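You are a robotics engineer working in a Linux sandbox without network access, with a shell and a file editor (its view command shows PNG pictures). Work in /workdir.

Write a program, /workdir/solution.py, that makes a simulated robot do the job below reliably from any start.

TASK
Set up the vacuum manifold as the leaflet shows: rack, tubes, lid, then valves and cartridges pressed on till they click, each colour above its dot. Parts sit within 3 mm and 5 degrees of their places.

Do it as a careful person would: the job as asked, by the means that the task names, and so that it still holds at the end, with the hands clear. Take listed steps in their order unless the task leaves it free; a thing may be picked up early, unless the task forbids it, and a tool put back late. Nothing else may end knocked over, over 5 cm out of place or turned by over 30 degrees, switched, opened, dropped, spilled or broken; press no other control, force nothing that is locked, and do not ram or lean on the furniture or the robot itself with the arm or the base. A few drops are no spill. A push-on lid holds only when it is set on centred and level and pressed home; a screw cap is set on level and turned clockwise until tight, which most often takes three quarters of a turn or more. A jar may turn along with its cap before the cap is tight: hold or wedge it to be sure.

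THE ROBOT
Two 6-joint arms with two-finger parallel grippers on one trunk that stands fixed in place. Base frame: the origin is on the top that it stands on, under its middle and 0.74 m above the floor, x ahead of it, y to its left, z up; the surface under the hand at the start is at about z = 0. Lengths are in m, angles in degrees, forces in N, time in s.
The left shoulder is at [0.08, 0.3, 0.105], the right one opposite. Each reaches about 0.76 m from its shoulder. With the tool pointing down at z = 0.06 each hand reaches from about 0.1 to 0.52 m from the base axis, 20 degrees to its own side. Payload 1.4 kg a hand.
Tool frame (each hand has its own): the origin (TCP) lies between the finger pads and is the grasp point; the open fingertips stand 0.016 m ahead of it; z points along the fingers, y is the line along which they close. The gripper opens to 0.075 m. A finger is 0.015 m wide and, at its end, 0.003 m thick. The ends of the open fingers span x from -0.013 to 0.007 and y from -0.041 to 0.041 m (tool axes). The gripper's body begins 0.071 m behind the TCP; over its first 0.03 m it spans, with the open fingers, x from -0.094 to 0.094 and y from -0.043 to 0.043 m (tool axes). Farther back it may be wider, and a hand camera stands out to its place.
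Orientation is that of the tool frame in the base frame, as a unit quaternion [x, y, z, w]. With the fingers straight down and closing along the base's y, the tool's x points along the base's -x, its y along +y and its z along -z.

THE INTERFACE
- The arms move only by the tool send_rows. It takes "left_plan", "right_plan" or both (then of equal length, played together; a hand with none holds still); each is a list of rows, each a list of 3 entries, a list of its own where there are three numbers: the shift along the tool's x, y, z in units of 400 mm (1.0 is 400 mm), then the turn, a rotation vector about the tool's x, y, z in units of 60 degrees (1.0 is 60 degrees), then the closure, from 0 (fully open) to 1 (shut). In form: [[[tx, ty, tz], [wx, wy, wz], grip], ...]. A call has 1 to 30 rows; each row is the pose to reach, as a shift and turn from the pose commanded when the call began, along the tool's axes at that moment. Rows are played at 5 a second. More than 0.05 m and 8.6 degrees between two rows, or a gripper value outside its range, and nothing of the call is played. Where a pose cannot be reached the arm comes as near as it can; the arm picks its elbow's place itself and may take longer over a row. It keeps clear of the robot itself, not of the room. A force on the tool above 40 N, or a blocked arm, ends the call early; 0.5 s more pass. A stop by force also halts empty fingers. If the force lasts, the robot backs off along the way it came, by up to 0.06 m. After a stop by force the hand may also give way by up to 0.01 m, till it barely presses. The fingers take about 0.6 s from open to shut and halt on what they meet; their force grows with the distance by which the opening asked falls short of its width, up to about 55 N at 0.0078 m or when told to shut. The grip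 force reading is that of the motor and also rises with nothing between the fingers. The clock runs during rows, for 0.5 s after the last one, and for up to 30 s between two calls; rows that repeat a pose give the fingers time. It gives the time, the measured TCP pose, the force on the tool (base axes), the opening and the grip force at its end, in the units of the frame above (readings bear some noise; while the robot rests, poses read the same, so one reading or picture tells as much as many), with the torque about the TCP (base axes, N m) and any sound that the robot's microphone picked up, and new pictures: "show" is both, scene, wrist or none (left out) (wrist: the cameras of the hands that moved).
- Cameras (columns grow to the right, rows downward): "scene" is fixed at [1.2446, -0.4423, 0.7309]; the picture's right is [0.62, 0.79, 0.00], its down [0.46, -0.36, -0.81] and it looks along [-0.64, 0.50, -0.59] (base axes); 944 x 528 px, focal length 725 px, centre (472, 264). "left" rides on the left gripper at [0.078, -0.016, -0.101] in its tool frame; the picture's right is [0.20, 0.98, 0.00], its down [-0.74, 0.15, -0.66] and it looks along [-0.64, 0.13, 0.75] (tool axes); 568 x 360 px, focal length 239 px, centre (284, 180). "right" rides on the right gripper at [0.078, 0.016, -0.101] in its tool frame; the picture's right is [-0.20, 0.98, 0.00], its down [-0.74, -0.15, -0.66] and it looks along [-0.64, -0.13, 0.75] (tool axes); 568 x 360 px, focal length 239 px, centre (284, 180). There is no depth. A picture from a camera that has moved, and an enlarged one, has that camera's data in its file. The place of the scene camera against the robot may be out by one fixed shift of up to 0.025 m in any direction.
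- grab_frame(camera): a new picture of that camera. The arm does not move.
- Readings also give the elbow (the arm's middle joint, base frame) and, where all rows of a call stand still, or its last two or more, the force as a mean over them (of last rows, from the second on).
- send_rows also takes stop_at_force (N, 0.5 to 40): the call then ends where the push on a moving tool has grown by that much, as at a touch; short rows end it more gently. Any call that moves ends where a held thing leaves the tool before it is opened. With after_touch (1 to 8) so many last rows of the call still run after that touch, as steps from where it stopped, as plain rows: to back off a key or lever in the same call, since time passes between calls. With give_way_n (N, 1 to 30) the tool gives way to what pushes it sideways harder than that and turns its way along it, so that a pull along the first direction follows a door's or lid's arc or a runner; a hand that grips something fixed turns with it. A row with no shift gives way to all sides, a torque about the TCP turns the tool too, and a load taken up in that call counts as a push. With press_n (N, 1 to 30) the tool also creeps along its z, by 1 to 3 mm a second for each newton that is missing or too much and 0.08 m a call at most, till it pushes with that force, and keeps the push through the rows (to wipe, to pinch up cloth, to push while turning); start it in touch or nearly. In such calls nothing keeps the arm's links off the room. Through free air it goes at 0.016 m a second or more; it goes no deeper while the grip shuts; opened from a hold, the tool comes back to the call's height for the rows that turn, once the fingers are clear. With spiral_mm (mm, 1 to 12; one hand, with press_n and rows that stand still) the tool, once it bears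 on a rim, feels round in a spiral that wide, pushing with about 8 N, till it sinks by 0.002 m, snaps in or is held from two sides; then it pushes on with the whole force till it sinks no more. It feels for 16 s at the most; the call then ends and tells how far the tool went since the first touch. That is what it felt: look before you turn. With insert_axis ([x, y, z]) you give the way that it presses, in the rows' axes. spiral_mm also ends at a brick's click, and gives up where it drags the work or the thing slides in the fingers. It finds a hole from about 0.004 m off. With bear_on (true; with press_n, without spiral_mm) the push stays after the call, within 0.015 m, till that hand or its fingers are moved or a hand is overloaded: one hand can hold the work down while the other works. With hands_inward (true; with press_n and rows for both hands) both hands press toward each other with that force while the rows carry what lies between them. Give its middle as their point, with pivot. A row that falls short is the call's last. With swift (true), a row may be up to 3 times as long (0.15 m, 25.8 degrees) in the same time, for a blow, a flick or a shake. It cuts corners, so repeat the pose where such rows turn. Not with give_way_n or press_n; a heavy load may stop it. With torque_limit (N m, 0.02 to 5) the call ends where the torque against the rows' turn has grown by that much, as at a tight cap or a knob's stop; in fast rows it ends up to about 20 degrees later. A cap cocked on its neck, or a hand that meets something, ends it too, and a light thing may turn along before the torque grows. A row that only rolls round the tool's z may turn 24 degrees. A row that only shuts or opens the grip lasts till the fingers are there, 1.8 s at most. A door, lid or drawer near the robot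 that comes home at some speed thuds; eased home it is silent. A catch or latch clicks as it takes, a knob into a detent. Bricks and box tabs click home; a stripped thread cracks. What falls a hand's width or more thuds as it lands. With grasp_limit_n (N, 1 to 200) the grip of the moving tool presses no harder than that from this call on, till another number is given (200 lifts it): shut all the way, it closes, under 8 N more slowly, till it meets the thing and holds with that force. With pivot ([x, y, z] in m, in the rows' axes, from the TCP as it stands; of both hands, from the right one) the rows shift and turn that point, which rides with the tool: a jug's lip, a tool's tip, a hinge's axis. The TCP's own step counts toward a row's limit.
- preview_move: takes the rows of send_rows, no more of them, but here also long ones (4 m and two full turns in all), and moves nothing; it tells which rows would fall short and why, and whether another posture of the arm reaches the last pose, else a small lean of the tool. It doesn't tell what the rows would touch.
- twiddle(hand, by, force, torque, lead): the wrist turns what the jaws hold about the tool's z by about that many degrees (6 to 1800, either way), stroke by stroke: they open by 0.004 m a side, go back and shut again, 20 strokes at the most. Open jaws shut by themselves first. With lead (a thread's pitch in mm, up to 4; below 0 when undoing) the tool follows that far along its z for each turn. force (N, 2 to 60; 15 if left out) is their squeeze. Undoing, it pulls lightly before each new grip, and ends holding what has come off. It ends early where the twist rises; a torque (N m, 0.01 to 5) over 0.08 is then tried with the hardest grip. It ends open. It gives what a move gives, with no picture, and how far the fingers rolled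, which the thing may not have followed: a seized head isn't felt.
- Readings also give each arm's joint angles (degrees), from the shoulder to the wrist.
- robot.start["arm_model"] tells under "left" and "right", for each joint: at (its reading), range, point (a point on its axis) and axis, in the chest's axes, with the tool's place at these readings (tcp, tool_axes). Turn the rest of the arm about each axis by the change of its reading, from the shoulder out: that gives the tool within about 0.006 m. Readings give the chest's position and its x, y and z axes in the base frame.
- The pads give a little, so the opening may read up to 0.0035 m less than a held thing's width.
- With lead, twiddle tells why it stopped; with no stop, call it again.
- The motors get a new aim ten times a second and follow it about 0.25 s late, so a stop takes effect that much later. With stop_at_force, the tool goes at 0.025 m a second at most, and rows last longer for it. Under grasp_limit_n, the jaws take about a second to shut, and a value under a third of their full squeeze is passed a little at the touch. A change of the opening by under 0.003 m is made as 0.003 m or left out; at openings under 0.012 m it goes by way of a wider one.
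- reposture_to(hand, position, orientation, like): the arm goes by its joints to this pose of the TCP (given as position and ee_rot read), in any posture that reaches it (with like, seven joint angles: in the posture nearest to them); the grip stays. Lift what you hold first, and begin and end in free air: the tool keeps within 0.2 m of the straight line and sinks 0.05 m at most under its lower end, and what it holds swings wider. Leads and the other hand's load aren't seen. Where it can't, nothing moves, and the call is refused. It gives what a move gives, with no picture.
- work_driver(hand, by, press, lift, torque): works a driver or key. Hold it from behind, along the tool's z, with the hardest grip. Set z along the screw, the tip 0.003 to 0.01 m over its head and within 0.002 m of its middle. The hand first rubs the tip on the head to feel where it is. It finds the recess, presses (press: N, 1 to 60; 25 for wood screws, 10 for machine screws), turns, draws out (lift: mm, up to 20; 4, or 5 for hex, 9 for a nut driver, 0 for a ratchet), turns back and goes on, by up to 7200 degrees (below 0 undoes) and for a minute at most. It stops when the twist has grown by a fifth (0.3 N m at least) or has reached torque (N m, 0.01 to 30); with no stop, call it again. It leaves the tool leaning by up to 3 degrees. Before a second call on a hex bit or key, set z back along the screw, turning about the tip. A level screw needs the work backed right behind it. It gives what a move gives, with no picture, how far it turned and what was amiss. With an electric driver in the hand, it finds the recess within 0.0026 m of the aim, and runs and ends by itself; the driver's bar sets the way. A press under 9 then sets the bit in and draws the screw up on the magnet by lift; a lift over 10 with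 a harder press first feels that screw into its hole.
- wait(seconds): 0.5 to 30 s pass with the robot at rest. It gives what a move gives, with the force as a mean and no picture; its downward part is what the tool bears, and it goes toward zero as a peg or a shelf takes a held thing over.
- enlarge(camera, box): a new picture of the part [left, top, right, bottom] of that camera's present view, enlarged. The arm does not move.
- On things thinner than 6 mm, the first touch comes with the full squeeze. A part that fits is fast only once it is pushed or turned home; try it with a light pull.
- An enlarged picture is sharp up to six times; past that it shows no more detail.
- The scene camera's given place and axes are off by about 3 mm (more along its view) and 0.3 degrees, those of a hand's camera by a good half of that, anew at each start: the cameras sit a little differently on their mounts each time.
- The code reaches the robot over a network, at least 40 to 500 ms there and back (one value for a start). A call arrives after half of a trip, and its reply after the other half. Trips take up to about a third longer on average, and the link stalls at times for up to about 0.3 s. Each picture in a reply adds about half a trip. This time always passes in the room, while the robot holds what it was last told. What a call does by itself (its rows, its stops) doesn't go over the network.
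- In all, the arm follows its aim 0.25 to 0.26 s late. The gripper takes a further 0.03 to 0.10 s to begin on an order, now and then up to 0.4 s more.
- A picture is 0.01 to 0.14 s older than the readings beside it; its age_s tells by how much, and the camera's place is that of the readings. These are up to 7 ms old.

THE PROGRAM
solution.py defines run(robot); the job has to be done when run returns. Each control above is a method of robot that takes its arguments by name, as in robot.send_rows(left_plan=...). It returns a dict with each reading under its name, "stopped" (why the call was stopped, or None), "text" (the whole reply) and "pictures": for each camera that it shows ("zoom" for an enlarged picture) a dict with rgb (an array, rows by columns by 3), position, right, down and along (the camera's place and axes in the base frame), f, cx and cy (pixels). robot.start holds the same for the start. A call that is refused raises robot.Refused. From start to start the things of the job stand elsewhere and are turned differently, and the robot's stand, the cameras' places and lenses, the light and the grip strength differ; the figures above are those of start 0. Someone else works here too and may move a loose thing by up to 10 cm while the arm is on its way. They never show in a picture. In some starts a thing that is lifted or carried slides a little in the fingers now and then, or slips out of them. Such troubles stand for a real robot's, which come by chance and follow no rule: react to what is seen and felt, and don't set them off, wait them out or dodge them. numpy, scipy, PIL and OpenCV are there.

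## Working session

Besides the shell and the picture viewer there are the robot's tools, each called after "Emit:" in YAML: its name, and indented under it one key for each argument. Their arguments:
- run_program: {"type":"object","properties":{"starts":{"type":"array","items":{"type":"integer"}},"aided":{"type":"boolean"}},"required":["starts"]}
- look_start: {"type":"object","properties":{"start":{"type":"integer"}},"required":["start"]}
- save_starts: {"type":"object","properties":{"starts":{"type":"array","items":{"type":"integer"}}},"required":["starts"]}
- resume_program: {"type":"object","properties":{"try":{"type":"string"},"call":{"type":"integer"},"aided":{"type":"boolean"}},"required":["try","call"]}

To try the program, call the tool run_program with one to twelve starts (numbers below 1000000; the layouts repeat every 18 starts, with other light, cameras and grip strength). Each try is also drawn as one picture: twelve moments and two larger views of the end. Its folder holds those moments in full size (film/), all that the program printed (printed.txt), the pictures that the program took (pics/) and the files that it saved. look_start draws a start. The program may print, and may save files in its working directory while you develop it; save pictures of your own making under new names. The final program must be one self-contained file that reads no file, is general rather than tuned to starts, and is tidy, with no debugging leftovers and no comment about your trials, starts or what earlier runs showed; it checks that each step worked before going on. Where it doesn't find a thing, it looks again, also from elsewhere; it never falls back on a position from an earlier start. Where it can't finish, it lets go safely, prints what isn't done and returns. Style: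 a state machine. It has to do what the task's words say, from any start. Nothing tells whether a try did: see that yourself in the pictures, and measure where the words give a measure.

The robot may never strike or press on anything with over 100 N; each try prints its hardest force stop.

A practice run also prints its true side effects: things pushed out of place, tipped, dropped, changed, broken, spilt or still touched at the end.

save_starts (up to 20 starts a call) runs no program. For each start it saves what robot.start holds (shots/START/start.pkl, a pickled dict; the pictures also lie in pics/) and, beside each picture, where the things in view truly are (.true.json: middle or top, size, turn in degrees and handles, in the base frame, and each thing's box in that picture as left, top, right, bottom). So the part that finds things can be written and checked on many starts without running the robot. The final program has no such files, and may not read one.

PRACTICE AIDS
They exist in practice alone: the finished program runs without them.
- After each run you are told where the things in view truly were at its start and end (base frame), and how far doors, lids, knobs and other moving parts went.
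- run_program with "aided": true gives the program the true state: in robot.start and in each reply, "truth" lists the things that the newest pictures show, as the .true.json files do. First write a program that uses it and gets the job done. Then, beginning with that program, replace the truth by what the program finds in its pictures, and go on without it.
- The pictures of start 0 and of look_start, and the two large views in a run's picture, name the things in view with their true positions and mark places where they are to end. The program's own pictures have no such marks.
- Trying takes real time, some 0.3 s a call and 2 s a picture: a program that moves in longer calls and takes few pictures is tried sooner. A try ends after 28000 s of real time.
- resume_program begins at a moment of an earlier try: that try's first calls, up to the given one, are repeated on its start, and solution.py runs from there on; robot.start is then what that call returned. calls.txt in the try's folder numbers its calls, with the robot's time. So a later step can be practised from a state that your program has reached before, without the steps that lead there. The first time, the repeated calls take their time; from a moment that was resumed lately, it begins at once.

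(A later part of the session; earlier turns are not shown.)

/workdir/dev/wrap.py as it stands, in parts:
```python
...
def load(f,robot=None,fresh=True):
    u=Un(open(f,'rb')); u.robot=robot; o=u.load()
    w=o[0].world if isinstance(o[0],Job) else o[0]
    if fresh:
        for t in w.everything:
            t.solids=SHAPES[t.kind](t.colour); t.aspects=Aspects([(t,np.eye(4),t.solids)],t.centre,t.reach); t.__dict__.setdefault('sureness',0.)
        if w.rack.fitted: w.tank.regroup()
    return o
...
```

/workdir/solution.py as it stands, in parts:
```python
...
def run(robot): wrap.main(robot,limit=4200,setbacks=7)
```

```bash
cd /workdir && cat src/50_find.py
```

```text
# ---------------------------------------------------------------------------------------------
# Finding things, and keeping track of them
# ---------------------------------------------------------------------------------------------

WORK_AREA = np.array([[-0.05, -0.33], [0.85, 0.42]])
NEARBY, ANYWHERE = 0.14, 2.0
SURE = 150.0
RESTING = spread((0.25, 0.25, 0.02), (0.01, 0.01, 0.12))
GRIPPED = spread(0.15, 0.3)
SLIDING = spread((2, 0, 2), (0, 4, 0))
SEATED = {"rack": spread((1.2, 1.2, 0.3), (0.1, 0.1, 0.6)), "lid": spread((1, 1, 0.6), (0.2, 0.1, 0.5)),
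          "tube": spread((0.8, 0.8, 0.3), 0.8), "valve": spread((0.2, 0.2, 0.7), 0.5),
          "cartridge": spread((0.4, 0.4, 0.7), 0.8)}
STEADY_LEANS = {"tube": (0.0, 90 * DEG), "valve": (0.0, 90 * DEG, np.pi), "cartridge": (0.0, 87.3 * DEG)}
PROPPED_LEANS = (65 * DEG, 77 * DEG, 101 * DEG)


def in_work_area(points):
    return ((points[..., :2] > WORK_AREA[0]) & (points[..., :2] < WORK_AREA[1])).all(-1)


def distances(shapes, points, within=0.05):
    """Distance from each point to the bench or the nearest hard solid; exact only up to `within`."""
    every = points.reshape(-1, 3)
    out = np.minimum(every[:, 2], within)
    low, high = every.min(0) - within, every.max(0) + within
    for _, pose, solids in shapes:
        hard = [solid for solid in solids if solid.hard]
        centres, reaches = carry(pose, np.array([s.centre for s in hard])), np.array([[s.reach] for s in hard])
        close = ((centres + reaches > low) & (centres - reaches < high)).all(1)
        if close.any():
            local = carry(inverse(pose), every)
            for solid in itertools.compress(hard, close):
                near = np.flatnonzero(norm(local - solid.centre) < solid.reach + out)
                out[near] = np.minimum(out[near], solid.distance(local[near]))
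    return out.reshape(points.shape[:-1])


def climb(merit, pose, axes, covariance, rounds=6, count=140):
    """Improves a pose by drawing twists (in the given axes) ever closer around the best ones."""
    random, mean = np.random.default_rng(1), np.zeros(6)
    for left in range(rounds, 0, -1):
        twists = random.multivariate_normal(mean, covariance, count, method="eigh", check_valid="ignore")
        twists[0] = mean
        elite = twists[np.argsort(-merit(axes @ nudge(twists) @ inverse(axes) @ pose, left / rounds))[:count // 10]]
        mean, covariance = elite[:count // 30].mean(0), np.cov(elite.T) + 0.12 * covariance
    best = axes @ nudge(mean) @ inverse(axes) @ pose
    return merit(best[None], 0.0)[0], best


def seat_on(world, thing, colour=None):
    """The thing that a thing belongs on, and its pose there."""
    if thing.kind == "rack":
        return world.tank, shift(z=TANK_FLOOR)
    if thing.kind == "lid":
        return world.tank, shift(z=TANK_RIM - LID_SEAT)
    colour = colour or thing.colour
    if thing.kind == "tube":
        facing = np.sign(world.rack.pose()[:3, 0] @ world.tank.pose()[:3, 0])
        return world.rack, shift(facing * PORT_X[colour], 0, RACK_FLOOR)
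    if thing.kind == "valve":
        return world.lid, shift(PORT_X[colour], 0, LID_TOP - TIP)
    return world.parts["valve", colour], shift(z=LENGTH["valve"] - TIP)


def sockets(world, thing):
    """Each known place that is made to take a thing, as its holder and the thing's pose there."""
    seats = []
    if thing.colour:
        depth = RAIL_TOP["valve"] - TIP if thing.kind == "valve" else BOARD_TOP
        seats += [(world.stand, seat) for seat in shift(SLOT_X, SLOT_Y[thing.kind], depth)]
        seats += [seat_on(world, thing, colour) for colour in COLOURS]
    elif thing.kind in ("rack", "lid"):
        seats += [(world.tank, seat_on(world, thing)[1] @ turn(2, yaw)) for yaw in (0, np.pi)]
    return [(holder, holder.pose() @ seat) for holder, seat in seats if holder.known and lean_of(holder.pose()) < 0.2]


def freedom(thing, pose):
    """How far a pose from a search may be off, in the base's axes."""
    if thing.kind in ("rack", "lid"):
        return spread((3, 3, 1.5), (1.2, 1.2, 2))
    if not thing.colour:
        return spread(thing.reach / MM / 30 * np.array([1, 1, 0]), (0, 0, 2))
    if np.abs(lean_of(pose) - np.array(STEADY_LEANS[thing.kind])).min() < 1.2 * DEG:
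        return spread((1.5, 1.5, 0), (0, 0, 6 * np.sin(lean_of(pose))))
    return spread(1.5, (4, 4, 6))


def suppose(thing, parent, pose):
    """Puts a thing where a search suggests."""
    if parent is thing.world.bench:
        thing.put(pose, 1.5 * freedom(thing, pose) + spread(0.15, 0.4 if thing.colour else 0.02))
    elif isinstance(parent, Thing):
        thing.put(pose, SEATED[thing.kind], parent, pose)
    else:
        thing.put(pose, SLIDING + GRIPPED, parent, parent.pose())
    for member in set(thing.family()) - {thing}:
        member.loosen(SEATED[member.kind])


class Finder:
    """Searches the present views for things that the model lacks."""

    def __init__(self, world, views):
        self.world, self.views = world, views
        self.backdrops = [Backdrop(view, world.shapes(view.camera)) for view in views]

    def evidence(self, thing, poses, blur_mm=0.0, count=Aspects.COUNT):
        """Sums for, against and at best (first axis), over plain and coloured points (second axis)."""
        sums = np.zeros((3, 2, len(poses)))
        for backdrop in self.backdrops:
            for part in np.array_split(np.arange(len(poses)), len(poses) * count // 40000 + 1):
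                *terms, coloured = backdrop.weigh(thing, poses[part], blur_mm, count)
                sums[:, :, part] += [[(term * ~coloured).sum(1), (term * coloured).sum(1)] for term in terms]
        return sums

    def support(self, thing, poses, blur_mm=0.0, count=Aspects.COUNT):
        """By how much the thing would explain the views better, and by how much it could at best."""
        pro, against, shown = self.evidence(thing, poses, blur_mm, count)
        gain = pro - against
        if thing.kind in ("cartridge", "lid"):
            return np.minimum(gain.sum(0), 0.15 * gain.sum(0) + 4 * gain.min(0)), shown.sum(0)
        return gain.sum(0), shown.sum(0)

    def unrest(self, thing, poses):
        """A penalty for poses in which a thing would float, or sink into something."""
        skin = thing.skin[::max(len(thing.skin) // 45, 1)]
        gaps = distances(self.world.still_shapes([thing]), carry(poses, skin), 0.02) / MM
        if not thing.colour:
            return np.maximum(-gaps.min(1) - 5, 0) * 0.08
        upper = skin[:, 2] > thing.centre[2] + 4 * MM
        afloat = np.where(np.abs(poses[:, 2, 2]) > 0.95, gaps.min(1), np.maximum(gaps[:, upper].min(1), gaps[:, ~upper].min(1)))
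        return (np.maximum(afloat - 1.5, 0) + np.maximum(-gaps.min(1) - 1.5, 0)) * 0.08

    @staticmethod
    def large_seeds(thing):
        low, high = WORK_AREA + (((0.8, 0.35), (0.2, -0.15)) if thing.kind == "leaflet" else ((0.2, 0.1), (-0.05, -0.03)))
        span = {"rack": np.pi, "board": np.pi / 2, "leaflet": np.pi / 3}.get(thing.kind, 2 * np.pi)
        x, y, yaw = grid(np.arange(low[0], high[0], 0.02), np.arange(low[1], high[1], 0.02),
                         np.arange(-span / 2, span / 2, 15 * DEG))
        return flat(x, y, BOARD_TOP / 2 if thing.kind in ("rack", "lid") else 0.0, yaw)

    def part_seeds(self, thing, count=1500):
        """Standing and lying poses that put a part's coloured band on pixels that nothing explains."""
        random, paint, seeds = np.random.default_rng(2), PAINT[thing.colour], [np.zeros((0, 4, 4))]
        for backdrop in self.backdrops:
            view, behind = backdrop.view, backdrop.points()
            explained = ndimage.binary_dilation((backdrop.paint == paint).reshape(-1, backdrop.rows)).ravel()
            row, column = np.nonzero(view.classes(1)[..., paint::VEILED].max(-1) > 150)
            cell = backdrop.cell(column, row)
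            veiled = backdrop.classes()[cell] >= VEILED
            free = ~explained[cell] & ~np.isin(backdrop.paint[cell], (PAINT["unknown"], PAINT["hand"], PAINT["paper"]))
            free &= (veiled | (view.classes(1)[row, column, paint] > 150)) & (backdrop.rays[cell, 2] < -0.2)
            if free.sum() < 6:
                continue
            pick = random.choice(np.flatnonzero(free), count)
            rays = view.rays(np.column_stack([column[pick], row[pick]]))
            leans = random.choice(3 * STEADY_LEANS[thing.kind][thing.kind != "valve":] + PROPPED_LEANS, count)
            poses = turn(2, random.uniform(0, 2 * np.pi, count)) @ turn(1, leans)
            ground = np.choose(random.integers(3, size=count), [0, BOARD_TOP, behind[cell[pick], 2]])
            band = carry(poses, thing.solids[0].centre)
            height = ground - carry(poses, thing.skin)[..., 2].min(1) + band[:, 2]
            eye = view.pose[:3, 3]
            poses[:, :3, 3] = eye + rays * ((height - eye[2]) / rays[:, 2])[:, None] - band
            seeds.append(poses[in_work_area(poses[:, :3, 3])])
        return np.concatenate(seeds)

    def levelled(self, thing, pose):
        """A part that nearly lies flat, laid flat on what is under it."""
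        lying, middle = STEADY_LEANS[thing.kind][1], carry(pose, thing.centre)
        if abs(lean_of(pose) - lying) * thing.reach > 4 * MM:
            return pose
        level = flat(*middle, np.arctan2(pose[1, 2], pose[0, 2])) @ turn(1, lying) @ shift(*-thing.centre)
        drops = carry(level, thing.skin)[:, 2].min() - np.array([0, BOARD_TOP])
        level = shift(z=-drops[np.abs(drops).argmin()]) @ level
        sunk = distances(self.world.still_shapes([thing]), carry(level, thing.skin)).min() < -1.5 * MM
        return pose if sunk or np.abs(drops).min() > 5 * MM else level

    def candidates(self, thing, radius, loose):
        """The best places of a thing within a radius of its last one, as (merit, parent, pose), the best first."""
        blur_mm, last, held = 3 if thing.colour else 10, thing.pose(), self.world.in_hand(thing)

        def near(poses):
            return norm((carry(poses, thing.centre) - carry(last, thing.centre))[..., :2]) < (radius if thing.parent else ANYWHERE)

        def merit(poses, coarseness):
            gains, bests = self.support(thing, poses, 0.6 * blur_mm * coarseness ** 2, Aspects.COUNT if thing.kind == "board" else 120)
            if held:
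                slips = twist_of(inverse(thing.parent.pose()) @ poses @ inverse(thing.local)) / (SLIDING + GRIPPED)
                return gains - 0.2 * bests - 0.03 * norm(slips)
            return gains - 0.2 * bests - self.unrest(thing, poses)

        def improve(pose):
            return climb(merit, pose, shift(*carry(pose, thing.centre)), np.diag((2.2 * freedom(thing, pose)) ** 2))

        if held:
            value, pose = climb(merit, last, thing.parent.pose(), np.diag((3 * SLIDING) ** 2), 8, 300)
            return [(value, thing.parent, pose)]
        found = []
        for holder, pose in (socket for socket in sockets(self.world, thing) if near(socket[1])):
            (gain,), (shown,) = self.support(thing, pose[None])
            found.append((1.3 * gain - 0.2 * shown, holder, pose))
        if not loose:
            return sorted(found, key=lambda entry: -entry[0])
        seeds = self.part_seeds(thing) if thing.colour else self.large_seeds(thing)
        seeds = seeds[near(seeds)]
        if len(seeds):
            seeds = seeds[np.argsort(-self.support(thing, seeds, blur_mm, 45)[0])[:500]]
            seeds = seeds[np.argsort(-merit(seeds, 1.0))]
        if thing.parent is self.world.bench:
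            seeds = np.concatenate([last[None], seeds])
        for _ in range(5):
            if not len(seeds):
                break
            value, pose = improve(seeds[0])
            if thing.colour and freedom(thing, seeds[0]).all():
                value, pose = improve(self.levelled(thing, pose))
            found.append((value * (0.78 if freedom(thing, pose).all() else 1), self.world.bench, pose))
            ends = carry(seeds, thing.centre + thing.reach * np.array([[-1], [1]]) * (UP if thing.colour else (1, 0, 0)))
            seeds = seeds[norm((ends - ends[0]) * (1, 1, 5)).max(1) > 0.7 * thing.reach]
        return sorted(found, key=lambda entry: -entry[0])

    def try_out(self, thing, parent, pose):
        """Fits a thing from a pose on.  Gives the filter's result and a merit, which is zero for a poor fit."""
        suppose(thing, parent, pose)
        reaches = (2.5, 1.5, 1, 1) if thing.colour else (7, 5, 3, 2, 1.5, 1)
        posterior, tally = self.world.fit(self.views, reaches, thing.family())
        (gain,), (shown,) = self.support(thing, thing.pose()[None])
        fitting, count = edge_counts(tally.values(), thing.family())
        if fitting > 0.45 * count + 40 and self.agreement(thing) > 0.5:
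            gain = max(gain, 0.21, 0.31 * shown)
        traced = fitting > (0.4 * count + 2 if thing.colour else least_share(thing) * count + 15) or thing.kind == "leaflet"
        good = traced and gain > max(0.2, 0.3 * shown)
        return posterior, gain * (0.5 + fitting / (count + 4)) * good

    def find(self, thing, radius, loose):
        """Puts a thing into the model if it is found in a socket or, with `loose`, anywhere else."""
        world, candidates, merits = self.world, self.candidates(thing, radius, loose), []
        mark, last = world.mark(), thing.pose()
        for value, parent, pose in candidates[:3]:
            if value > (max(0.04, 0.7 * candidates[0][0]) if merits else -0.2):
                merits.append(self.try_out(thing, parent, pose)[1] * max(value, 0.04))
                world.rewind(mark)
        thing.known = False
        world.aim(self.views)
        if max(merits, default=0) > 0:
            world.accept(self.try_out(thing, *candidates[np.argmax(merits)][1:])[0])
            same, turned = (norm(carry(pose, thing.skin) - carry(last, thing.skin)) for pose in both_ways(thing))
            thing.sureness *= np.sign((turned - same).mean()) * (min(same.mean(), turned.mean()) < 30 * MM)

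    def include(self, thing):
        for backdrop, member in itertools.product(self.backdrops, thing.family()):
            backdrop.add(member.pose(), member.solids)

    def agreement(self, thing):
        """The share of a known thing that has its colours in the views; near one if little of it shows."""
        pro, _, shown = self.evidence(thing, thing.pose()[None])[:, 1 if thing.colour else 0:, 0].sum(1)
        return (pro + 0.15) / (shown + 0.15)


def edge_counts(tallies, things):
    """How many edges of some things fit, and how many there are."""
    return sum((tally[thing] for tally in tallies for thing in things if thing in tally), np.zeros(2))


def edge_share(tallies, things):
    """The share of edges that fit; a fair one if there are few."""
    fitting, count = edge_counts(tallies, things)
    return (fitting + 20) / (count + 27)


def least_share(thing):
    """The share of a thing's edges that has to fit.  Half of a plain board's fit even if it is off."""
    return 0.7 if thing.kind == "board" else 0.45


def both_ways(thing):
    """A thing's pose, and the one with its ends swapped that looks much the same."""
    swap = shift(z=2 * thing.solids[0].centre[2]) @ turn(1, np.pi) if thing.colour else turn(2, np.pi)
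    return thing.pose(), thing.pose() @ swap


def weigh_both_ways(world, views, thing):
    """Adds what the views say about which way round a thing is, and turns it if they speak for that."""
    poses, middle = both_ways(thing), thing.middle()
    for view in (view for view in views if carry(inverse(view.pose), middle)[2] > 0.08):
        steps = np.linspace(-1.3, 1.3, 64) * thing.reach * view.scale(middle)
        pixels = np.rint(view.project(middle) + np.stack(grid(steps, steps), -1)).astype(int)
        pixels = pixels[view.inside(pixels)]
        others = [shape for shape in world.shapes(view.camera) if shape[0] is not thing]
        for sign, pose in zip((1, -1), poses):
            kinds = Hits(others + [(thing, pose, thing.solids)], view.pose[:3, 3], view.rays(pixels)).classes()
            chances = view.classes()[pixels[:, 1], pixels[:, 0], kinds] / 255
            thing.sureness += sign * chances.sum() * min(steps[1] - steps[0], 2) ** 2 / 4
    if thing.sureness < 0:
        thing.put(poses[1], freedom(thing, poses[1]) / 2)
        thing.sureness *= -1


def pull_in(world, views, things):
    """Where a hand's camera is too far off for matching edges, sets the error states by a coarse search."""
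    wanted, anchor = {}, world.bench
    for view in views:
        camera, axes = world.cameras[view.camera], shift(*carry(view.pose, 0.25 * UP))
        if camera in wanted or view.camera == "scene":
            wanted.setdefault(camera, inverse(view.pose) @ anchor.pose())
            continue
        backdrop = Backdrop(view, [shape for shape in world.shapes(view.camera) if shape[0] not in things])
        shown = [thing for thing in things if backdrop.weigh(thing, thing.pose()[None])[2].sum() > 0.15]
        covariance = 2 * world.doubt(things[0], camera, axes) + np.diag(spread(2, 0.3) ** 2)

        def merit(moves, coarseness):
            weighed = [backdrop.weigh(thing, moves @ thing.pose(), 12 * coarseness ** 2, 100) for thing in shown]
            twists = twist_of(inverse(axes) @ moves @ axes)
            surprise = (twists @ np.linalg.inv(covariance) * twists).sum(1)
            return sum((pro - against).sum(1) for pro, against, _, _ in weighed) - 0.015 * surprise

        value, move = climb(merit, np.eye(4), axes, covariance, 8, 300)
        better = value > 1.15 * merit(np.eye(4)[None], 0.0)[0] + 0.2
        wanted[camera] = inverse(view.pose) @ (move if better else np.eye(4)) @ anchor.pose()
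    jacobian = np.vstack([world.relative_jacobian(things[0], camera, np.eye(4)) for camera in wanted])
    noise = np.diag(np.tile(spread(0.2, 0.03) ** 2, len(wanted)))
    gain = world.covariance @ jacobian.T @ np.linalg.inv(jacobian @ world.covariance @ jacobian.T + noise)
    first = inverse(anchor.pose()) @ things[0].pose()
    for _ in range(3):
        moves = np.array([camera.pose() @ seen @ first @ inverse(things[0].pose()) for camera, seen in wanted.items()])
        world.error += gain @ twist_of(moves).ravel()


def track(world, views, guess=0.0):
    """Fits the known things to views, but for views from a hand that won't fit at all."""
    landmarks = [thing for thing in world.things() if not world.in_hand(thing) and thing is not world.leaflet]
    world.guess(views, guess)
    if landmarks and views:
        pull_in(world, views, landmarks)
    posterior, tally = world.fit(views)
    sound = [view for view in views if view.camera == "scene" or edge_share([tally[view]], landmarks) > 0.4]
    return (posterior, tally) if sound == views else track(world, sound, guess)


def seek(world, views, radii, plausible):
    """Searches for things, each within its radius; a plausible one that isn't found stays where it was.
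    A loose tube shows little but its band, which other parts have too, so it is the last to be looked for."""
    finder, found = Finder(world, views), []
    tubes = [(thing, True) for thing in radii if thing.kind == "tube"]
    for thing, loose in [(thing, thing.kind != "tube") for thing in radii] + tubes:
        rivals = [part for part in world.parts.values() if part.colour == thing.colour and part is not thing]
        if thing.known or (thing, loose) in tubes and not thing.parent and not all(part.known for part in rivals):
            continue
        finder.find(thing, radii[thing], loose)
        if thing.known:
            found.append(thing)
        elif loose and thing in plausible:
            thing.known = all(norm(part.band() - thing.band()) > 12 * MM for part in rivals if part in found)
        if thing.known:
            finder.include(thing)
    return found


def observe(world, views, sought=(), radius=NEARBY):
    """Brings the model up to date with present views.  Sought things are searched for anew, and so is any
    loose thing that isn't where it was; one that is plainly gone becomes unknown.  Gives the things found."""
    for thing in world.things():
        if world.in_hand(thing):
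            thing.loosen(SLIDING / 4, thing.parent.pose())
        elif thing.parent is world.bench:
            thing.loosen(RESTING, shift(*thing.middle()))
    mark, (posterior, tally) = world.mark(), track(world, views)
    finder = Finder(world, list(tally))
    agreement = {thing: finder.agreement(thing) for thing in world.things()}
    mistakable = [part.colour for part in sought if part.kind == "cartridge" and not part.parent]
    doubted = [thing for thing in world.things() if thing in sought or not thing.fitted and (
        agreement[thing] < 0.5 or thing.colour in mistakable and thing.parent is world.bench
        or min(edge_share(tally.values(), thing.family()), *(edge_share([seen], thing.family()) + 0.08 for seen in tally.values())) < least_share(thing))]
    for thing in doubted:
        thing.known = False
    world.accept(track(world, list(tally))[0] if doubted else posterior)
    world.aim(views)
    radii = {thing: radius if thing in sought else NEARBY for thing in world.everything if thing in sought or thing in doubted}
    found = seek(world, views, radii, [thing for thing in doubted if agreement[thing] > 0.4 or world.in_hand(thing)])
    if found:
        world.guess(views, world.rewind(mark, found))
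        for thing in found:
            suppose(thing, thing.parent, thing.pose())
        world.accept(track(world, views, world.error.copy())[0])
    for thing in world.things():
        if thing.kind in ("tank", "lid", "valve") and thing.parent is world.bench and thing.sureness < SURE:
            weigh_both_ways(world, views, thing)
    return found
```

```bash
cd /workdir && ls runs | tail -15 && cat tmp/sum.py && cat tmp/np.py && cat tmp/ed.py && cat tmp/lay.py && python3 tmp/lay.py 2 7 11 12
```

```text
011_start14
012_start14
013_start14
014_start0
014_start1
014_start14
014_start15
014_start16
014_start5
015_start11
015_start2
015_start3
015_start4
015_start7
015_start8
import sys,glob,re,collections
for d in sorted(glob.glob(f'/workdir/runs/{int(sys.argv[1]):03d}_start*'),key=lambda d:int(d.split('start')[1])):
    t=open(d+'/trace.txt').read(); c=collections.Counter(re.findall(r'\] ([A-Z_]{4,}) ',t)); s=int(d.split('start')[1])
    print(s,'L%d'%(s%18),' '.join(f'{k.lower()}:{c[k]}' for k in 'SEARCH REACH INSPECT GRASP LAY_DOWN SET_DOWN ALIGN BACK_OUT PRESS RECOVER RELEASE'.split() if c[k]),'lost',t.count('LOST'),t.strip().split('\n')[-1].split(']')[-1])
    for l in re.findall(r'\[(\d+) \d+s\] (?:!! )?(Setback.{0,90}|BACK_OUT.*|Traceback|SET_DOWN|INSPECT|The .*can.*)',t)[:int(sys.argv[2]) if len(sys.argv)>2 else 12]: print('      ',*l)
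from ob import *
job,nm=W.load(rundir('14_15')+'/snap/s527.pkl'); w=job.world; arm=job.arm; h=arm.hand
st,at=job.errand.put_down(h); print(at,st.cost,st.pose[:3,3],st.lift)
goal=w.joints_for(h,shift(z=st.lift)@st.tool); q=w.arms[h].joints(); print(q/DEG,goal/DEG,w.arms[other(h)].joints()/DEG)
held=w.held_by(h); room=Room(w,w.obstacles(held)+w.arm_shapes(other(h)))
print(room.clearance(h,np.linspace(q,goal,30),w.openings[h],ROOMY,held)*1000)
up=w.joints_for(h,shift(z=np.arange(0,.2,.01))@arm.tool()); print(joint_margin(up)/DEG); print(room.clearance(h,up,w.openings[h],ROOMY,held)*1000); print(travel(up,q)*1000)
up=w.joints_for(h,shift(z=st.lift+np.arange(0,.2,.01))@st.tool); print(joint_margin(up)/DEG); print(room.clearance(h,up,w.openings[h],ROOMY,held)*1000)
for k in range(4): t=time.time(); print(find_path(w,h,goal,np.random.default_rng(k)),time.time()-t)
def ed(f,*pairs):
    p='/workdir/src/'+f; s=open(p).read()
    for a,b in zip(pairs[::2],pairs[1::2]):
        assert s.count(a)==1,(f,s.count(a),a)
        s=s.replace(a,b)
    open(p,'w').write(s)
def cut(f,a,b,new):
    """replace from a up to (not including) b; b None = to the end"""
    p='/workdir/src/'+f; s=open(p).read(); assert s.count(a)==1,(f,s.count(a),a)
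    i=s.index(a); j=len(s) if b is None else s.index(b,i+1)
    open(p,'w').write(s[:i]+new+s[j:])
import json,sys
short={'manifold tank':'TANK','collection rack':'RACK','manifold lid':'LID','lid board':'BOARD'}
for i in map(int,sys.argv[1:]):
    T={}
    for c in ('scene','left','right'):
        for t in json.load(open(f'shots/{i}/pics/000_{c}.true.json'))['things']: T[t['name']]=t
    out=[]
    for n,t in T.items():
        if 'tube' in n and not n.startswith('red') and t['tilt']==0 and t['centre'][2]==0.058: continue
        s=short.get(n) or (n[0]+n.split()[-1][0].upper())
        out.append(f"{s}({round(t['centre'][0]*1000)},{round(t['centre'][1]*1000)},{round(t['centre'][2]*1000)} y{t['yaw']:.0f}"+(f" t{t['tilt']}" if t['tilt'] else '')+")")
    print(i,len(T),' '.join(out))
2 16 TANK(662,-51,62 y3) RACK(600,143,57 y109) LID(525,338,31 y172 t7) rT(316,82,58 y0) rV(280,-10,16 y4 t90) rC(123,56,9 y36 t87) yV(346,-101,8 y4 t90) yC(264,20,45 y0) gV(237,-89,15 y2) gC(316,20,45 y0) bV(334,262,15 y144) bC(152,102,9 y6 t87) BOARD(554,222,4 y-3)
7 16 TANK(470,0,62 y0) RACK(459,147,57 y29) LID(470,322,35 y164) rT(216,82,58 y0) rV(190,-96,15 y67) rC(285,173,9 y-101 t88) yV(261,-105,15 y137) yC(126,44,17 y-91 t88) gV(167,-8,23 y-168) gC(216,20,45 y0) bV(320,106,15 y-96) bC(21,115,9 y65 t87) BOARD(450,240,4 y0)
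11 16 TANK(605,-32,62 y-100) RACK(550,172,57 y0) LID(474,358,31 y175 t7) rT(316,82,58 y0) rV(243,-10,16 y180 t90) rC(470,70,9 y-168 t87) yV(435,-92,15 y172) yC(264,20,45 y0) gV(286,-97,15 y-82) gC(316,20,45 y0) bV(483,-119,15 y-35) bC(203,184,9 y35 t87) BOARD(550,240,4 y0)
12 16 TANK(590,-49,62 y175) RACK(550,172,57 y0) LID(550,295,35 y0) rT(316,82,58 y0) rV(216,-105,15 y-24) rC(609,74,9 y20 t87) yV(369,-7,23 y-45) yC(264,20,45 y0) gV(265,-116,8 y1 t90) gC(280,44,17 y91 t88) bV(168,76,15 y-131) bC(389,152,9 y-111 t87) BOARD(550,240,4 y0)
```

```bash
cd /workdir && awk -F'[][ ]' '$2>=352&&$2<=462' runs/015_start7/trace.txt | cut -c1-200; cat dev/rec.py; ls runs/015_start7
```

```text
[352 758s]   press 25.0 height 3.6
[354 764s] send_rows TEXT ['heard: snap'] None
[354 764s]   press 28.0 height -0.3
[354 764s] RELEASE  off [-1.6 -1.2 -0.3 -0.3 -0.7 -0. ] 
[357 769s] VERIFY   
[360 769s]   look 2.9s left hand [ 0.2 -0.2  0.5] 
[360 769s] CHOOSE   (real 1285 cpu 125)
[360 769s] REACH red valve  
[364 786s]   look 2.6s left hand [-0.2  0.7 -0.4] 
[364 786s] GRASP  red valve@bench [203.2 -96.1  14.5] l0.7 y-12.3 left slant 54 at [-5.2  0.  21.3] open 34 cost 0.6 q [-83.  16. 123.   2. -39. -39.] 
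[365 790s]   settle 0.9 in 1
[367 794s]   settle 0.5 in 1
[369 798s] CARRY  w 14.9 
[370 804s] ALIGN   
[374 810s]   look 0.9s left hand [ 0.1 -1.3  0.4]  inhand [-0.8  0.1  0.  -0.1  0.7  0. ];
[376 815s]   settle 0.8 in 1
[379 815s]   look 0.9s left hand [ 0.1 -0.3  0.3]  inhand [-0.1  0.  -0.4 -0.  -0.1 -0. ];
[379 815s]   settle 0.6 in 0
[379 815s] PRESS  off [-0.2  0.2 13.7  0.3  0.3 -0. ] 
[381 821s]   press 25.0 height 3.7
[383 828s]   press 28.0 height 2.1
[383 828s] BACK_OUT  off [-0.4 -1.9  2.1 -0.2 -1.1 -0. ] 
[384 829s] CARRY  w 14.9 
[385 831s] ALIGN   
[388 831s]   look 2.4s left hand [-0.  0. -0.]  inhand [ 0. -0. -0.  0.  0. -0.];
[393 842s]   settle 2.1 in 4
[396 842s]   look 2.7s left hand [-0.1  0.8 -1.3]  lid@tank [460.9   2.7 129.6] l0.9 y-0.5; red tube@rack [395.    5.6  67.8] l1.2 y54.7; inhand [ 0.5 -0.   0.3  0.   0.  -0. ]; yellow valve@lid [439.
[400 851s]   settle 1.9 in 4
[400 851s] PRESS  off [-0.8 -0.4 11.8  0.1 -0.7  0. ] 
[401 853s] BACK_OUT  off [-1.8 -0.8 -3.3 -0.3  0.4  0. ] 
[402 855s] CARRY  w 14.9 
[403 857s] ALIGN   
[406 857s]   look 2.4s left hand [-1.3 -0.  -1.4]  inhand [ 0.6 -0.  -0.   0.   2.8 -0. ];
[411 868s]   settle 1.9 in 4
[414 868s]   look 2.3s left hand [-0.5  0.1 -0.2]  inhand [ 0.2 -0.  -0.1  0.   0.3 -0. ];
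[418 877s]   settle 3.2 in 4
[418 877s] PRESS  off [-1.8  0.2 12.2  0.2  1.  -0. ] 
[419 878s] BACK_OUT  off [-2.3 -2.  -3.8 -0.5  0.8  0. ] 
[420 880s] CARRY  w 14.9 
[421 882s] ALIGN   
[424 882s]   look 2.3s left hand [ 0.1  0.3 -0.6]  inhand [ 0.3 -0.   0.1  0.   1.   0. ];
[429 893s]   settle 3.8 in 4
[432 893s]   look 2.2s left hand [0.  0.2 0.1]  inhand [ 0.   0.  -0.1  0.  -0.2 -0. ];
[436 902s]   settle 4.2 in 4
[436 902s] PRESS  off [-2.4 -0.1 10.9  0.5  0.6 -0. ] 
[438 906s]   press 25.0 height 0.6
[438 906s] BACK_OUT  off [ 1.3 -1.2  0.6 -0.1 -0.6 -0. ] 
[439 908s] CARRY  w 14.9 
[440 910s] ALIGN   
[443 910s]   look 1.1s left hand [ 1.4 -0.4  1.5]  lid@tank [460.8   1.4 125.6] l0.7 y0.5; inhand [-1.3  0.   0.1  0.   0.2 -0. ]; yellow valve@lid [439.    0.8 158.9] l0.8 y-64.2; green valve@lid [48
[446 917s]   settle 0.8 in 2
[449 917s]   look 1.0s left hand [0.7 0.4 0.2]  inhand [ 0.2 -0.  -0.3  0.  -0.3 -0. ];
[451 922s]   settle 0.8 in 2
[451 922s] PRESS  off [-0.3  0.1 12.8  0.1 -0.3  0. ] 
[453 926s]   press 25.0 height 7.2
[455 933s]   press 28.0 height 6.8
[455 933s] BACK_OUT  off [ 1.6 -0.7  6.8 -0.3 -1.8 -0. ] 
[456 934s] CARRY  w 14.9 
[457 943s] LAY_DOWN   
[459 943s]   look 0.3s left hand [-0.6  0.1 -1.1]  inhand [-0.4  0.   0.6 -0.  -0.6 -0. ];
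import os; os.environ['OPENBLAS_NUM_THREADS']='1'
import pickle,time
class Rec:
    """robot wrapper that logs the calls"""
    def __init__(s,robot):
        s.r=robot; s.start=robot.start; s.Refused=robot.Refused; s.n=0; s.f=open('log.stream','wb'); s.txt=open('trace.txt','w'); s.t=0; s.rec('start',{},robot.start); s.t0=time.time()
    def say(s,*a): print('[%d %.0fs]'%(s.n,s.t),*a,file=s.txt,flush=True)
    def rec(s,name,kw,r):
        d={k:v for k,v in r.items() if k!='pictures'}
        d['pictures']={c:{k:v for k,v in p.items() if k!='rgb'} for c,p in r.get('pictures',{}).items()}
        if 'left_position' in r: s.last=r; s.t=r['time_s']
        pickle.dump(dict(n=s.n,name=name,kw=kw,r=d,t=time.time()),s.f); s.f.flush()
    def __getattr__(s,name):
        if name.startswith('__'): raise AttributeError(name)
        def call(**kw):
            s.n+=1
            try: r=getattr(s.r,name)(**kw)
            except s.Refused as e: s.say('REFUSED',name,e); raise
            s.rec(name,kw,r)
            extra=[l for l in r['text'].split('\n') if l and not l.startswith(('time_s','left_','right_','chest','left joints','right joints','truth','stops so far','stopped in'))]
            if (extra and name not in('enlarge','grab_frame')) or r.get('stopped'): s.say(name,'TEXT',extra,r.get('stopped'))
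            return r
        return call
calls.txt
film
film.png
log.stream
pics
printed.txt
snap
solution.py
trace.txt
```

```bash
cd /workdir && cat > tmp/lg.py <<'E'
import pickle,sys,glob
import numpy as np
np.set_printoptions(precision=1,suppress=True,linewidth=200)
def log(run):
    a,b=run.split('_'); f=open(f'/workdir/runs/{int(a):03d}_start{b}/log.stream','rb'); L=[]
    while True:
        try: L.append(pickle.load(f))
        except Exception: return L
if __name__=='__main__':
    L=log(sys.argv[1]); names=sys.argv[4:]
    for e in L[int(sys.argv[2]):int(sys.argv[3])+1]:
        r=e['r']; T={t['name']:t for t in r.get('truth') or []}
        print(e['n'],e['name'],[k for k in e['kw'] if k!='box'],r.get('heard'),r.get('stopped'),[ (n,np.array(T[k]['centre'])*1000,T[k].get('tilt')) for n in names for k in T if k.startswith(n.split()[0]) and k.endswith(n.split()[-1])])
E
python3 tmp/lg.py 15_7 377 445 "red valve" "manifold lid" | cut -c1-220
```

```text
377 grab_frame ['camera'] None None [('red valve', array([381.,   0., 171.]), 1), ('manifold lid', array([447.,   1., 125.]), 0)]
378 enlarge ['camera'] None None [('red valve', array([381.,   0., 171.]), 1), ('manifold lid', array([447.,   1., 125.]), 0)]
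379 enlarge ['camera'] None None [('red valve', array([381.,   0., 171.]), 1), ('manifold lid', array([447.,   1., 125.]), 0)]
380 send_rows ['left_plan'] None None [('red valve', array([382.,  -1., 165.]), 2), ('manifold lid', array([448.,  -1., 125.]), 0)]
381 send_rows ['left_plan', 'swift'] None None [('red valve', array([382.,  -1., 161.]), 1), ('manifold lid', array([448.,  -1., 125.]), 0)]
382 send_rows ['left_plan'] None None [('red valve', array([381.,  -1., 162.]), 2), ('manifold lid', array([448.,  -1., 125.]), 0)]
383 send_rows ['left_plan', 'swift'] None None [('red valve', array([381.,   0., 160.]), 2), ('manifold lid', array([447.,   0., 125.]), 0)]
384 send_rows ['left_plan'] None None [('red valve', array([382.,   1., 174.]), 2), ('manifold lid', array([446.,   1., 133.]), 5)]
385 send_rows ['left_plan'] None None [('red valve', array([382.,   1., 172.]), 1), ('manifold lid', array([447.,   1., 132.]), 4)]
386 grab_frame ['camera'] None None [('red valve', array([382.,   1., 172.]), 1), ('manifold lid', array([447.,   1., 132.]), 4)]
387 enlarge ['camera'] None None [('red valve', array([382.,   1., 172.]), 1), ('manifold lid', array([447.,   1., 132.]), 4)]
388 enlarge ['camera'] None None [('red valve', array([382.,   1., 172.]), 1), ('manifold lid', array([447.,   1., 132.]), 4)]
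389 send_rows ['left_plan'] None None [('red valve', array([381.,   1., 166.]), 1), ('manifold lid', array([446.,   1., 128.]), 2)]
390 send_rows ['left_plan'] None None [('red valve', array([381.,   1., 166.]), 1), ('manifold lid', array([446.,   1., 128.]), 2)]
391 send_rows ['left_plan'] None None [('red valve', array([381.,   1., 166.]), 1), ('manifold lid', array([446.,   1., 128.]), 2)]
392 send_rows ['left_plan'] None None [('red valve', array([381.,   1., 166.]), 1), ('manifold lid', array([446.,   1., 128.]), 2)]
393 send_rows ['left_plan'] None None [('red valve', array([382.,   1., 168.]), 1), ('manifold lid', array([447.,   1., 130.]), 3)]
394 grab_frame ['camera'] None None [('red valve', array([382.,   1., 168.]), 1), ('manifold lid', array([447.,   1., 130.]), 3)]
395 enlarge ['camera'] None None [('red valve', array([382.,   1., 168.]), 1), ('manifold lid', array([447.,   1., 130.]), 3)]
396 enlarge ['camera'] None None [('red valve', array([382.,   1., 168.]), 1), ('manifold lid', array([447.,   1., 130.]), 3)]
397 send_rows ['left_plan'] None None [('red valve', array([383.,   3., 177.]), 1), ('manifold lid', array([446.,   2., 135.]), 6)]
398 send_rows ['left_plan'] None None [('red valve', array([383.,   2., 175.]), 1), ('manifold lid', array([447.,   1., 133.]), 5)]
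399 send_rows ['left_plan'] None None [('red valve', array([383.,   2., 176.]), 1), ('manifold lid', array([446.,   2., 134.]), 6)]
400 send_rows ['left_plan'] None None [('red valve', array([383.,   2., 176.]), 1), ('manifold lid', array([447.,   2., 134.]), 5)]
401 send_rows ['left_plan'] None None [('red valve', array([381.,   1., 160.]), 0), ('manifold lid', array([447.,   1., 125.]), 0)]
402 send_rows ['left_plan'] None None [('red valve', array([383.,   4., 183.]), 1), ('manifold lid', array([445.,   2., 139.]), 8)]
403 send_rows ['left_plan'] None None [('red valve', array([383.,   2., 183.]), 1), ('manifold lid', array([445.,   1., 138.]), 8)]
404 grab_frame ['camera'] None None [('red valve', array([383.,   2., 183.]), 1), ('manifold lid', array([445.,   1., 138.]), 8)]
405 enlarge ['camera'] None None [('red valve', array([383.,   2., 183.]), 1), ('manifold lid', array([445.,   1., 138.]), 8)]
406 enlarge ['camera'] None None [('red valve', array([383.,   2., 183.]), 1), ('manifold lid', array([445.,   1., 138.]), 8)]
407 send_rows ['left_plan'] None None [('red valve', array([383.,   2., 183.]), 3), ('manifold lid', array([446.,   1., 138.]), 8)]
408 send_rows ['left_plan'] None None [('red valve', array([383.,   0., 177.]), 2), ('manifold lid', array([447.,  -1., 134.]), 6)]
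409 send_rows ['left_plan'] None None [('red valve', array([383.,   0., 177.]), 2), ('manifold lid', array([447.,   0., 134.]), 6)]
410 send_rows ['left_plan'] None None [('red valve', array([383.,   0., 177.]), 2), ('manifold lid', array([447.,   0., 134.]), 6)]
411 send_rows ['left_plan'] None None [('red valve', array([383.,   1., 178.]), 3), ('manifold lid', array([447.,   0., 135.]), 6)]
412 grab_frame ['camera'] None None [('red valve', array([383.,   1., 178.]), 3), ('manifold lid', array([447.,   0., 135.]), 6)]
413 enlarge ['camera'] None None [('red valve', array([383.,   1., 178.]), 3), ('manifold lid', array([447.,   0., 135.]), 6)]
414 enlarge ['camera'] None None [('red valve', array([383.,   1., 178.]), 3), ('manifold lid', array([447.,   0., 135.]), 6)]
415 send_rows ['left_plan'] None None [('red valve', array([383.,   1., 178.]), 2), ('manifold lid', array([447.,   0., 135.]), 6)]
416 send_rows ['left_plan'] None None [('red valve', array([383.,   1., 178.]), 2), ('manifold lid', array([447.,   0., 135.]), 6)]
417 send_rows ['left_plan'] None None [('red valve', array([383.,   1., 177.]), 2), ('manifold lid', array([447.,   0., 135.]), 6)]
418 send_rows ['left_plan'] None None [('red valve', array([383.,   1., 177.]), 2), ('manifold lid', array([447.,   0., 135.]), 6)]
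419 send_rows ['left_plan'] None None [('red valve', array([381.,   1., 161.]), 3), ('manifold lid', array([448.,   0., 125.]), 0)]
420 send_rows ['left_plan'] None None [('red valve', array([383.,   3., 182.]), 2), ('manifold lid', array([446.,   2., 137.]), 7)]
421 send_rows ['left_plan'] None None [('red valve', array([383.,   3., 182.]), 2), ('manifold lid', array([447.,   2., 137.]), 7)]
422 grab_frame ['camera'] None None [('red valve', array([383.,   3., 182.]), 2), ('manifold lid', array([447.,   2., 137.]), 7)]
423 enlarge ['camera'] None None [('red valve', array([383.,   3., 182.]), 2), ('manifold lid', array([447.,   2., 137.]), 7)]
424 enlarge ['camera'] None None [('red valve', array([383.,   3., 182.]), 2), ('manifold lid', array([447.,   2., 137.]), 7)]
425 send_rows ['left_plan'] None None [('red valve', array([383.,   3., 177.]), 4), ('manifold lid', array([447.,   2., 134.]), 6)]
426 send_rows ['left_plan'] None None [('red valve', array([383.,   2., 175.]), 4), ('manifold lid', array([448.,   1., 133.]), 5)]
427 send_rows ['left_plan'] None None [('red valve', array([383.,   2., 175.]), 4), ('manifold lid', array([448.,   1., 133.]), 5)]
428 send_rows ['left_plan'] None None [('red valve', array([383.,   2., 175.]), 4), ('manifold lid', array([448.,   1., 133.]), 5)]
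429 send_rows ['left_plan'] None None [('red valve', array([383.,   2., 177.]), 4), ('manifold lid', array([447.,   1., 134.]), 6)]
430 grab_frame ['camera'] None None [('red valve', array([383.,   2., 177.]), 4), ('manifold lid', array([447.,   1., 134.]), 6)]
431 enlarge ['camera'] None None [('red valve', array([383.,   2., 177.]), 4), ('manifold lid', array([447.,   1., 134.]), 6)]
432 enlarge ['camera'] None None [('red valve', array([383.,   2., 177.]), 4), ('manifold lid', array([447.,   1., 134.]), 6)]
433 send_rows ['left_plan'] None None [('red valve', array([383.,   2., 176.]), 4), ('manifold lid', array([447.,   1., 134.]), 5)]
434 send_rows ['left_plan'] None None [('red valve', array([383.,   2., 176.]), 4), ('manifold lid', array([447.,   1., 134.]), 5)]
435 send_rows ['left_plan'] None None [('red valve', array([383.,   2., 176.]), 4), ('manifold lid', array([447.,   1., 134.]), 5)]
436 send_rows ['left_plan'] None None [('red valve', array([383.,   2., 176.]), 4), ('manifold lid', array([447.,   1., 134.]), 5)]
437 send_rows ['left_plan'] None None [('red valve', array([386.,  -3., 170.]), 6), ('manifold lid', array([448.,   1., 125.]), 0)]
438 send_rows ['left_plan', 'swift'] None None [('red valve', array([384.,  -2., 165.]), 5), ('manifold lid', array([448.,   0., 125.]), 0)]
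439 send_rows ['left_plan'] None None [('red valve', array([384.,  -2., 197.]), 6), ('manifold lid', array([448.,   0., 125.]), 0)]
440 send_rows ['left_plan'] None None [('red valve', array([385.,   1., 194.]), 5), ('manifold lid', array([448.,   0., 125.]), 0)]
441 grab_frame ['camera'] None None [('red valve', array([385.,   1., 194.]), 5), ('manifold lid', array([448.,   0., 125.]), 0)]
442 enlarge ['camera'] None None [('red valve', array([385.,   1., 194.]), 5), ('manifold lid', array([448.,   0., 125.]), 0)]
443 enlarge ['camera'] None None [('red valve', array([385.,   1., 194.]), 5), ('manifold lid', array([448.,   0., 125.]), 0)]
444 send_rows ['left_plan'] None None [('red valve', array([387.,  -1., 179.]), 7), ('manifold lid', array([448.,   0., 125.]), 0)]
445 send_rows ['left_plan'] None None [('red valve', array([383.,   0., 173.]), 5), ('manifold lid', array([448.,   0., 125.]), 0)]
```

```bash
cd /workdir && for d in runs/014_start* runs/015_start*; do echo -n "$(basename $d): "; grep -E "  press |heard: snap|PRESS |stopped by|force" $d/trace.txt | awk '/PRESS/{printf " | "} /snap/{printf "*"} /  press/{printf "%s:%s ", $4+0,$6} /force/{printf "F"}'; echo; done; awk -F'[][ ]' '$2>=462&&$2<=500' runs/015_start7/trace.txt | cut -c1-200 | grep -v settle;  python3 tmp/lg.py 15_7 450 456 "red valve" | cut -c1-220
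```

```text
014_start0:  | *25:0.4  | *25:-0.6  | *25:0.8  | *25:0.5  | *25:-1.0  | *25:-0.4  | *25:-0.8  | *25:-0.8 
014_start1:  | *25:-0.2  | *25:0.5  | *25:0.5  | *25:0.4  | 25:6.8 28:6.7  | *25:-0.9  | *25:-0.1  | *25:-0.7  | *25:-0.6 
014_start14: 
014_start15:  | *25:-0.3  | *25:-0.9  | *25:-0.6  | *25:0.5  | *25:-2.3  | *25:-0.5 
014_start16:  | *25:-0.2  | *25:-0.6  | *25:-0.3  | *25:0.5  | *25:-0.1  | *25:-1.4  | *25:-0.6  | *25:-0.7 
014_start5:  | *25:-0.2  | *25:-0.2  | *25:-0.4  | *25:0.1  | *25:-1.0  | *25:-0.5  | *25:-0.5  | *25:-0.6 
015_start11: 
015_start2:  | *25:0.2  | *25:5.5  | *25:-0.8  | *25:-0.7  | *25:-0.7  | *25:-0.9  | *25:-1.5  | *25:-1.0 
015_start3:  | *25:-0.2  | *FF | *25:2.1  | *25:-0.7  | *25:-1.1  | *25:-0.2  | *25:0.2  | *25:-0.5 
015_start4:  | *25:-0.6  | *25:-0.4  | *25:-0.3  | *25:-0.4  | *25:-1.0  | *25:-1.4  | *25:-1.0  | *25:-0.9 
015_start7:  | *25:-0.3  | *25:-0.1  | 25:3.6 *28:-0.3  | 25:3.7 28:2.1  |  |  | 25:0.6  | 25:7.2 28:6.8  | *25:-0.7  | *25:-0.1  | *25:-0.6 
015_start8:  | *25:-0.4  | *25:0.1  | *25:-0.6  | *25:0.0  | *25:0.1  | *25:0.5  | *25:-1.1  | *25:0.0 
[463 950s] REACH red valve  
[466 953s]   look 1.2s left hand [-1.2  0.6  0.4]  red valve@bench [214.5 225.1   7.8] l90.1 y32.4;
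[466 953s] GRASP  red valve@bench [214.5 225.1   7.8] l90.1 y32.4 left slant 90 at [-11.   0.  18.] open 34 cost 0.7 q [-15. -10. 140.  51.   0. -47.] 
[471 964s] CARRY  w 14.6 
[473 973s] ALIGN   
[477 976s]   look 2.1s left hand [0.1 5.3 6.2]  inhand [0. 0. 0. 0. 0. 0.];
[481 981s]   look 1.6s left hand [-0.2 -0.7 -0.8]  inhand [ 3.1 -0.   1.2  0.   0.3  0. ];
[483 986s] PRESS  off [ 0.  -0.3 14.5  0.4 -0.4  0. ] 
[485 991s] send_rows TEXT ['heard: snap'] None
[485 991s]   press 25.0 height -0.7
[485 991s] RELEASE  off [-0.1  1.7 -0.7 -0.4 -0.  -0. ] 
[488 995s] VERIFY   
[491 995s]   look 3.1s left hand [-0.7 -1.8 -2.4] 
[491 995s] CHOOSE   (real 1841 cpu 165)
[491 995s] REACH blue cartridge  
[497 1016s]   look 1.6s left hand [-0.4 -0.5  0.9] 
[497 1016s] GRASP  blue cartridge@bench [ 31.8 115.    8.9] l87.4 y-24.8 left slant 82 at [-11.2   0.   25.6] open 34 cost 0.8 q [-87.  -7. 138.  52.   5. -61.] 
[500 1024s] CARRY  w 14.3 
450 send_rows ['left_plan'] None None [('red valve', array([385.,  -3., 176.]), 6)]
451 send_rows ['left_plan'] None None [('red valve', array([383.,   0., 171.]), 5)]
452 send_rows ['left_plan'] None None [('red valve', array([386.,  -4., 166.]), 6)]
453 send_rows ['left_plan', 'swift'] None None [('red valve', array([386.,  -4., 166.]), 6)]
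454 send_rows ['left_plan'] None None [('red valve', array([384.,  -2., 165.]), 6)]
455 send_rows ['left_plan', 'swift'] None None [('red valve', array([383.,  -2., 165.]), 6)]
456 send_rows ['left_plan'] None None [('red valve', array([384.,  -2., 193.]), 8)]
```

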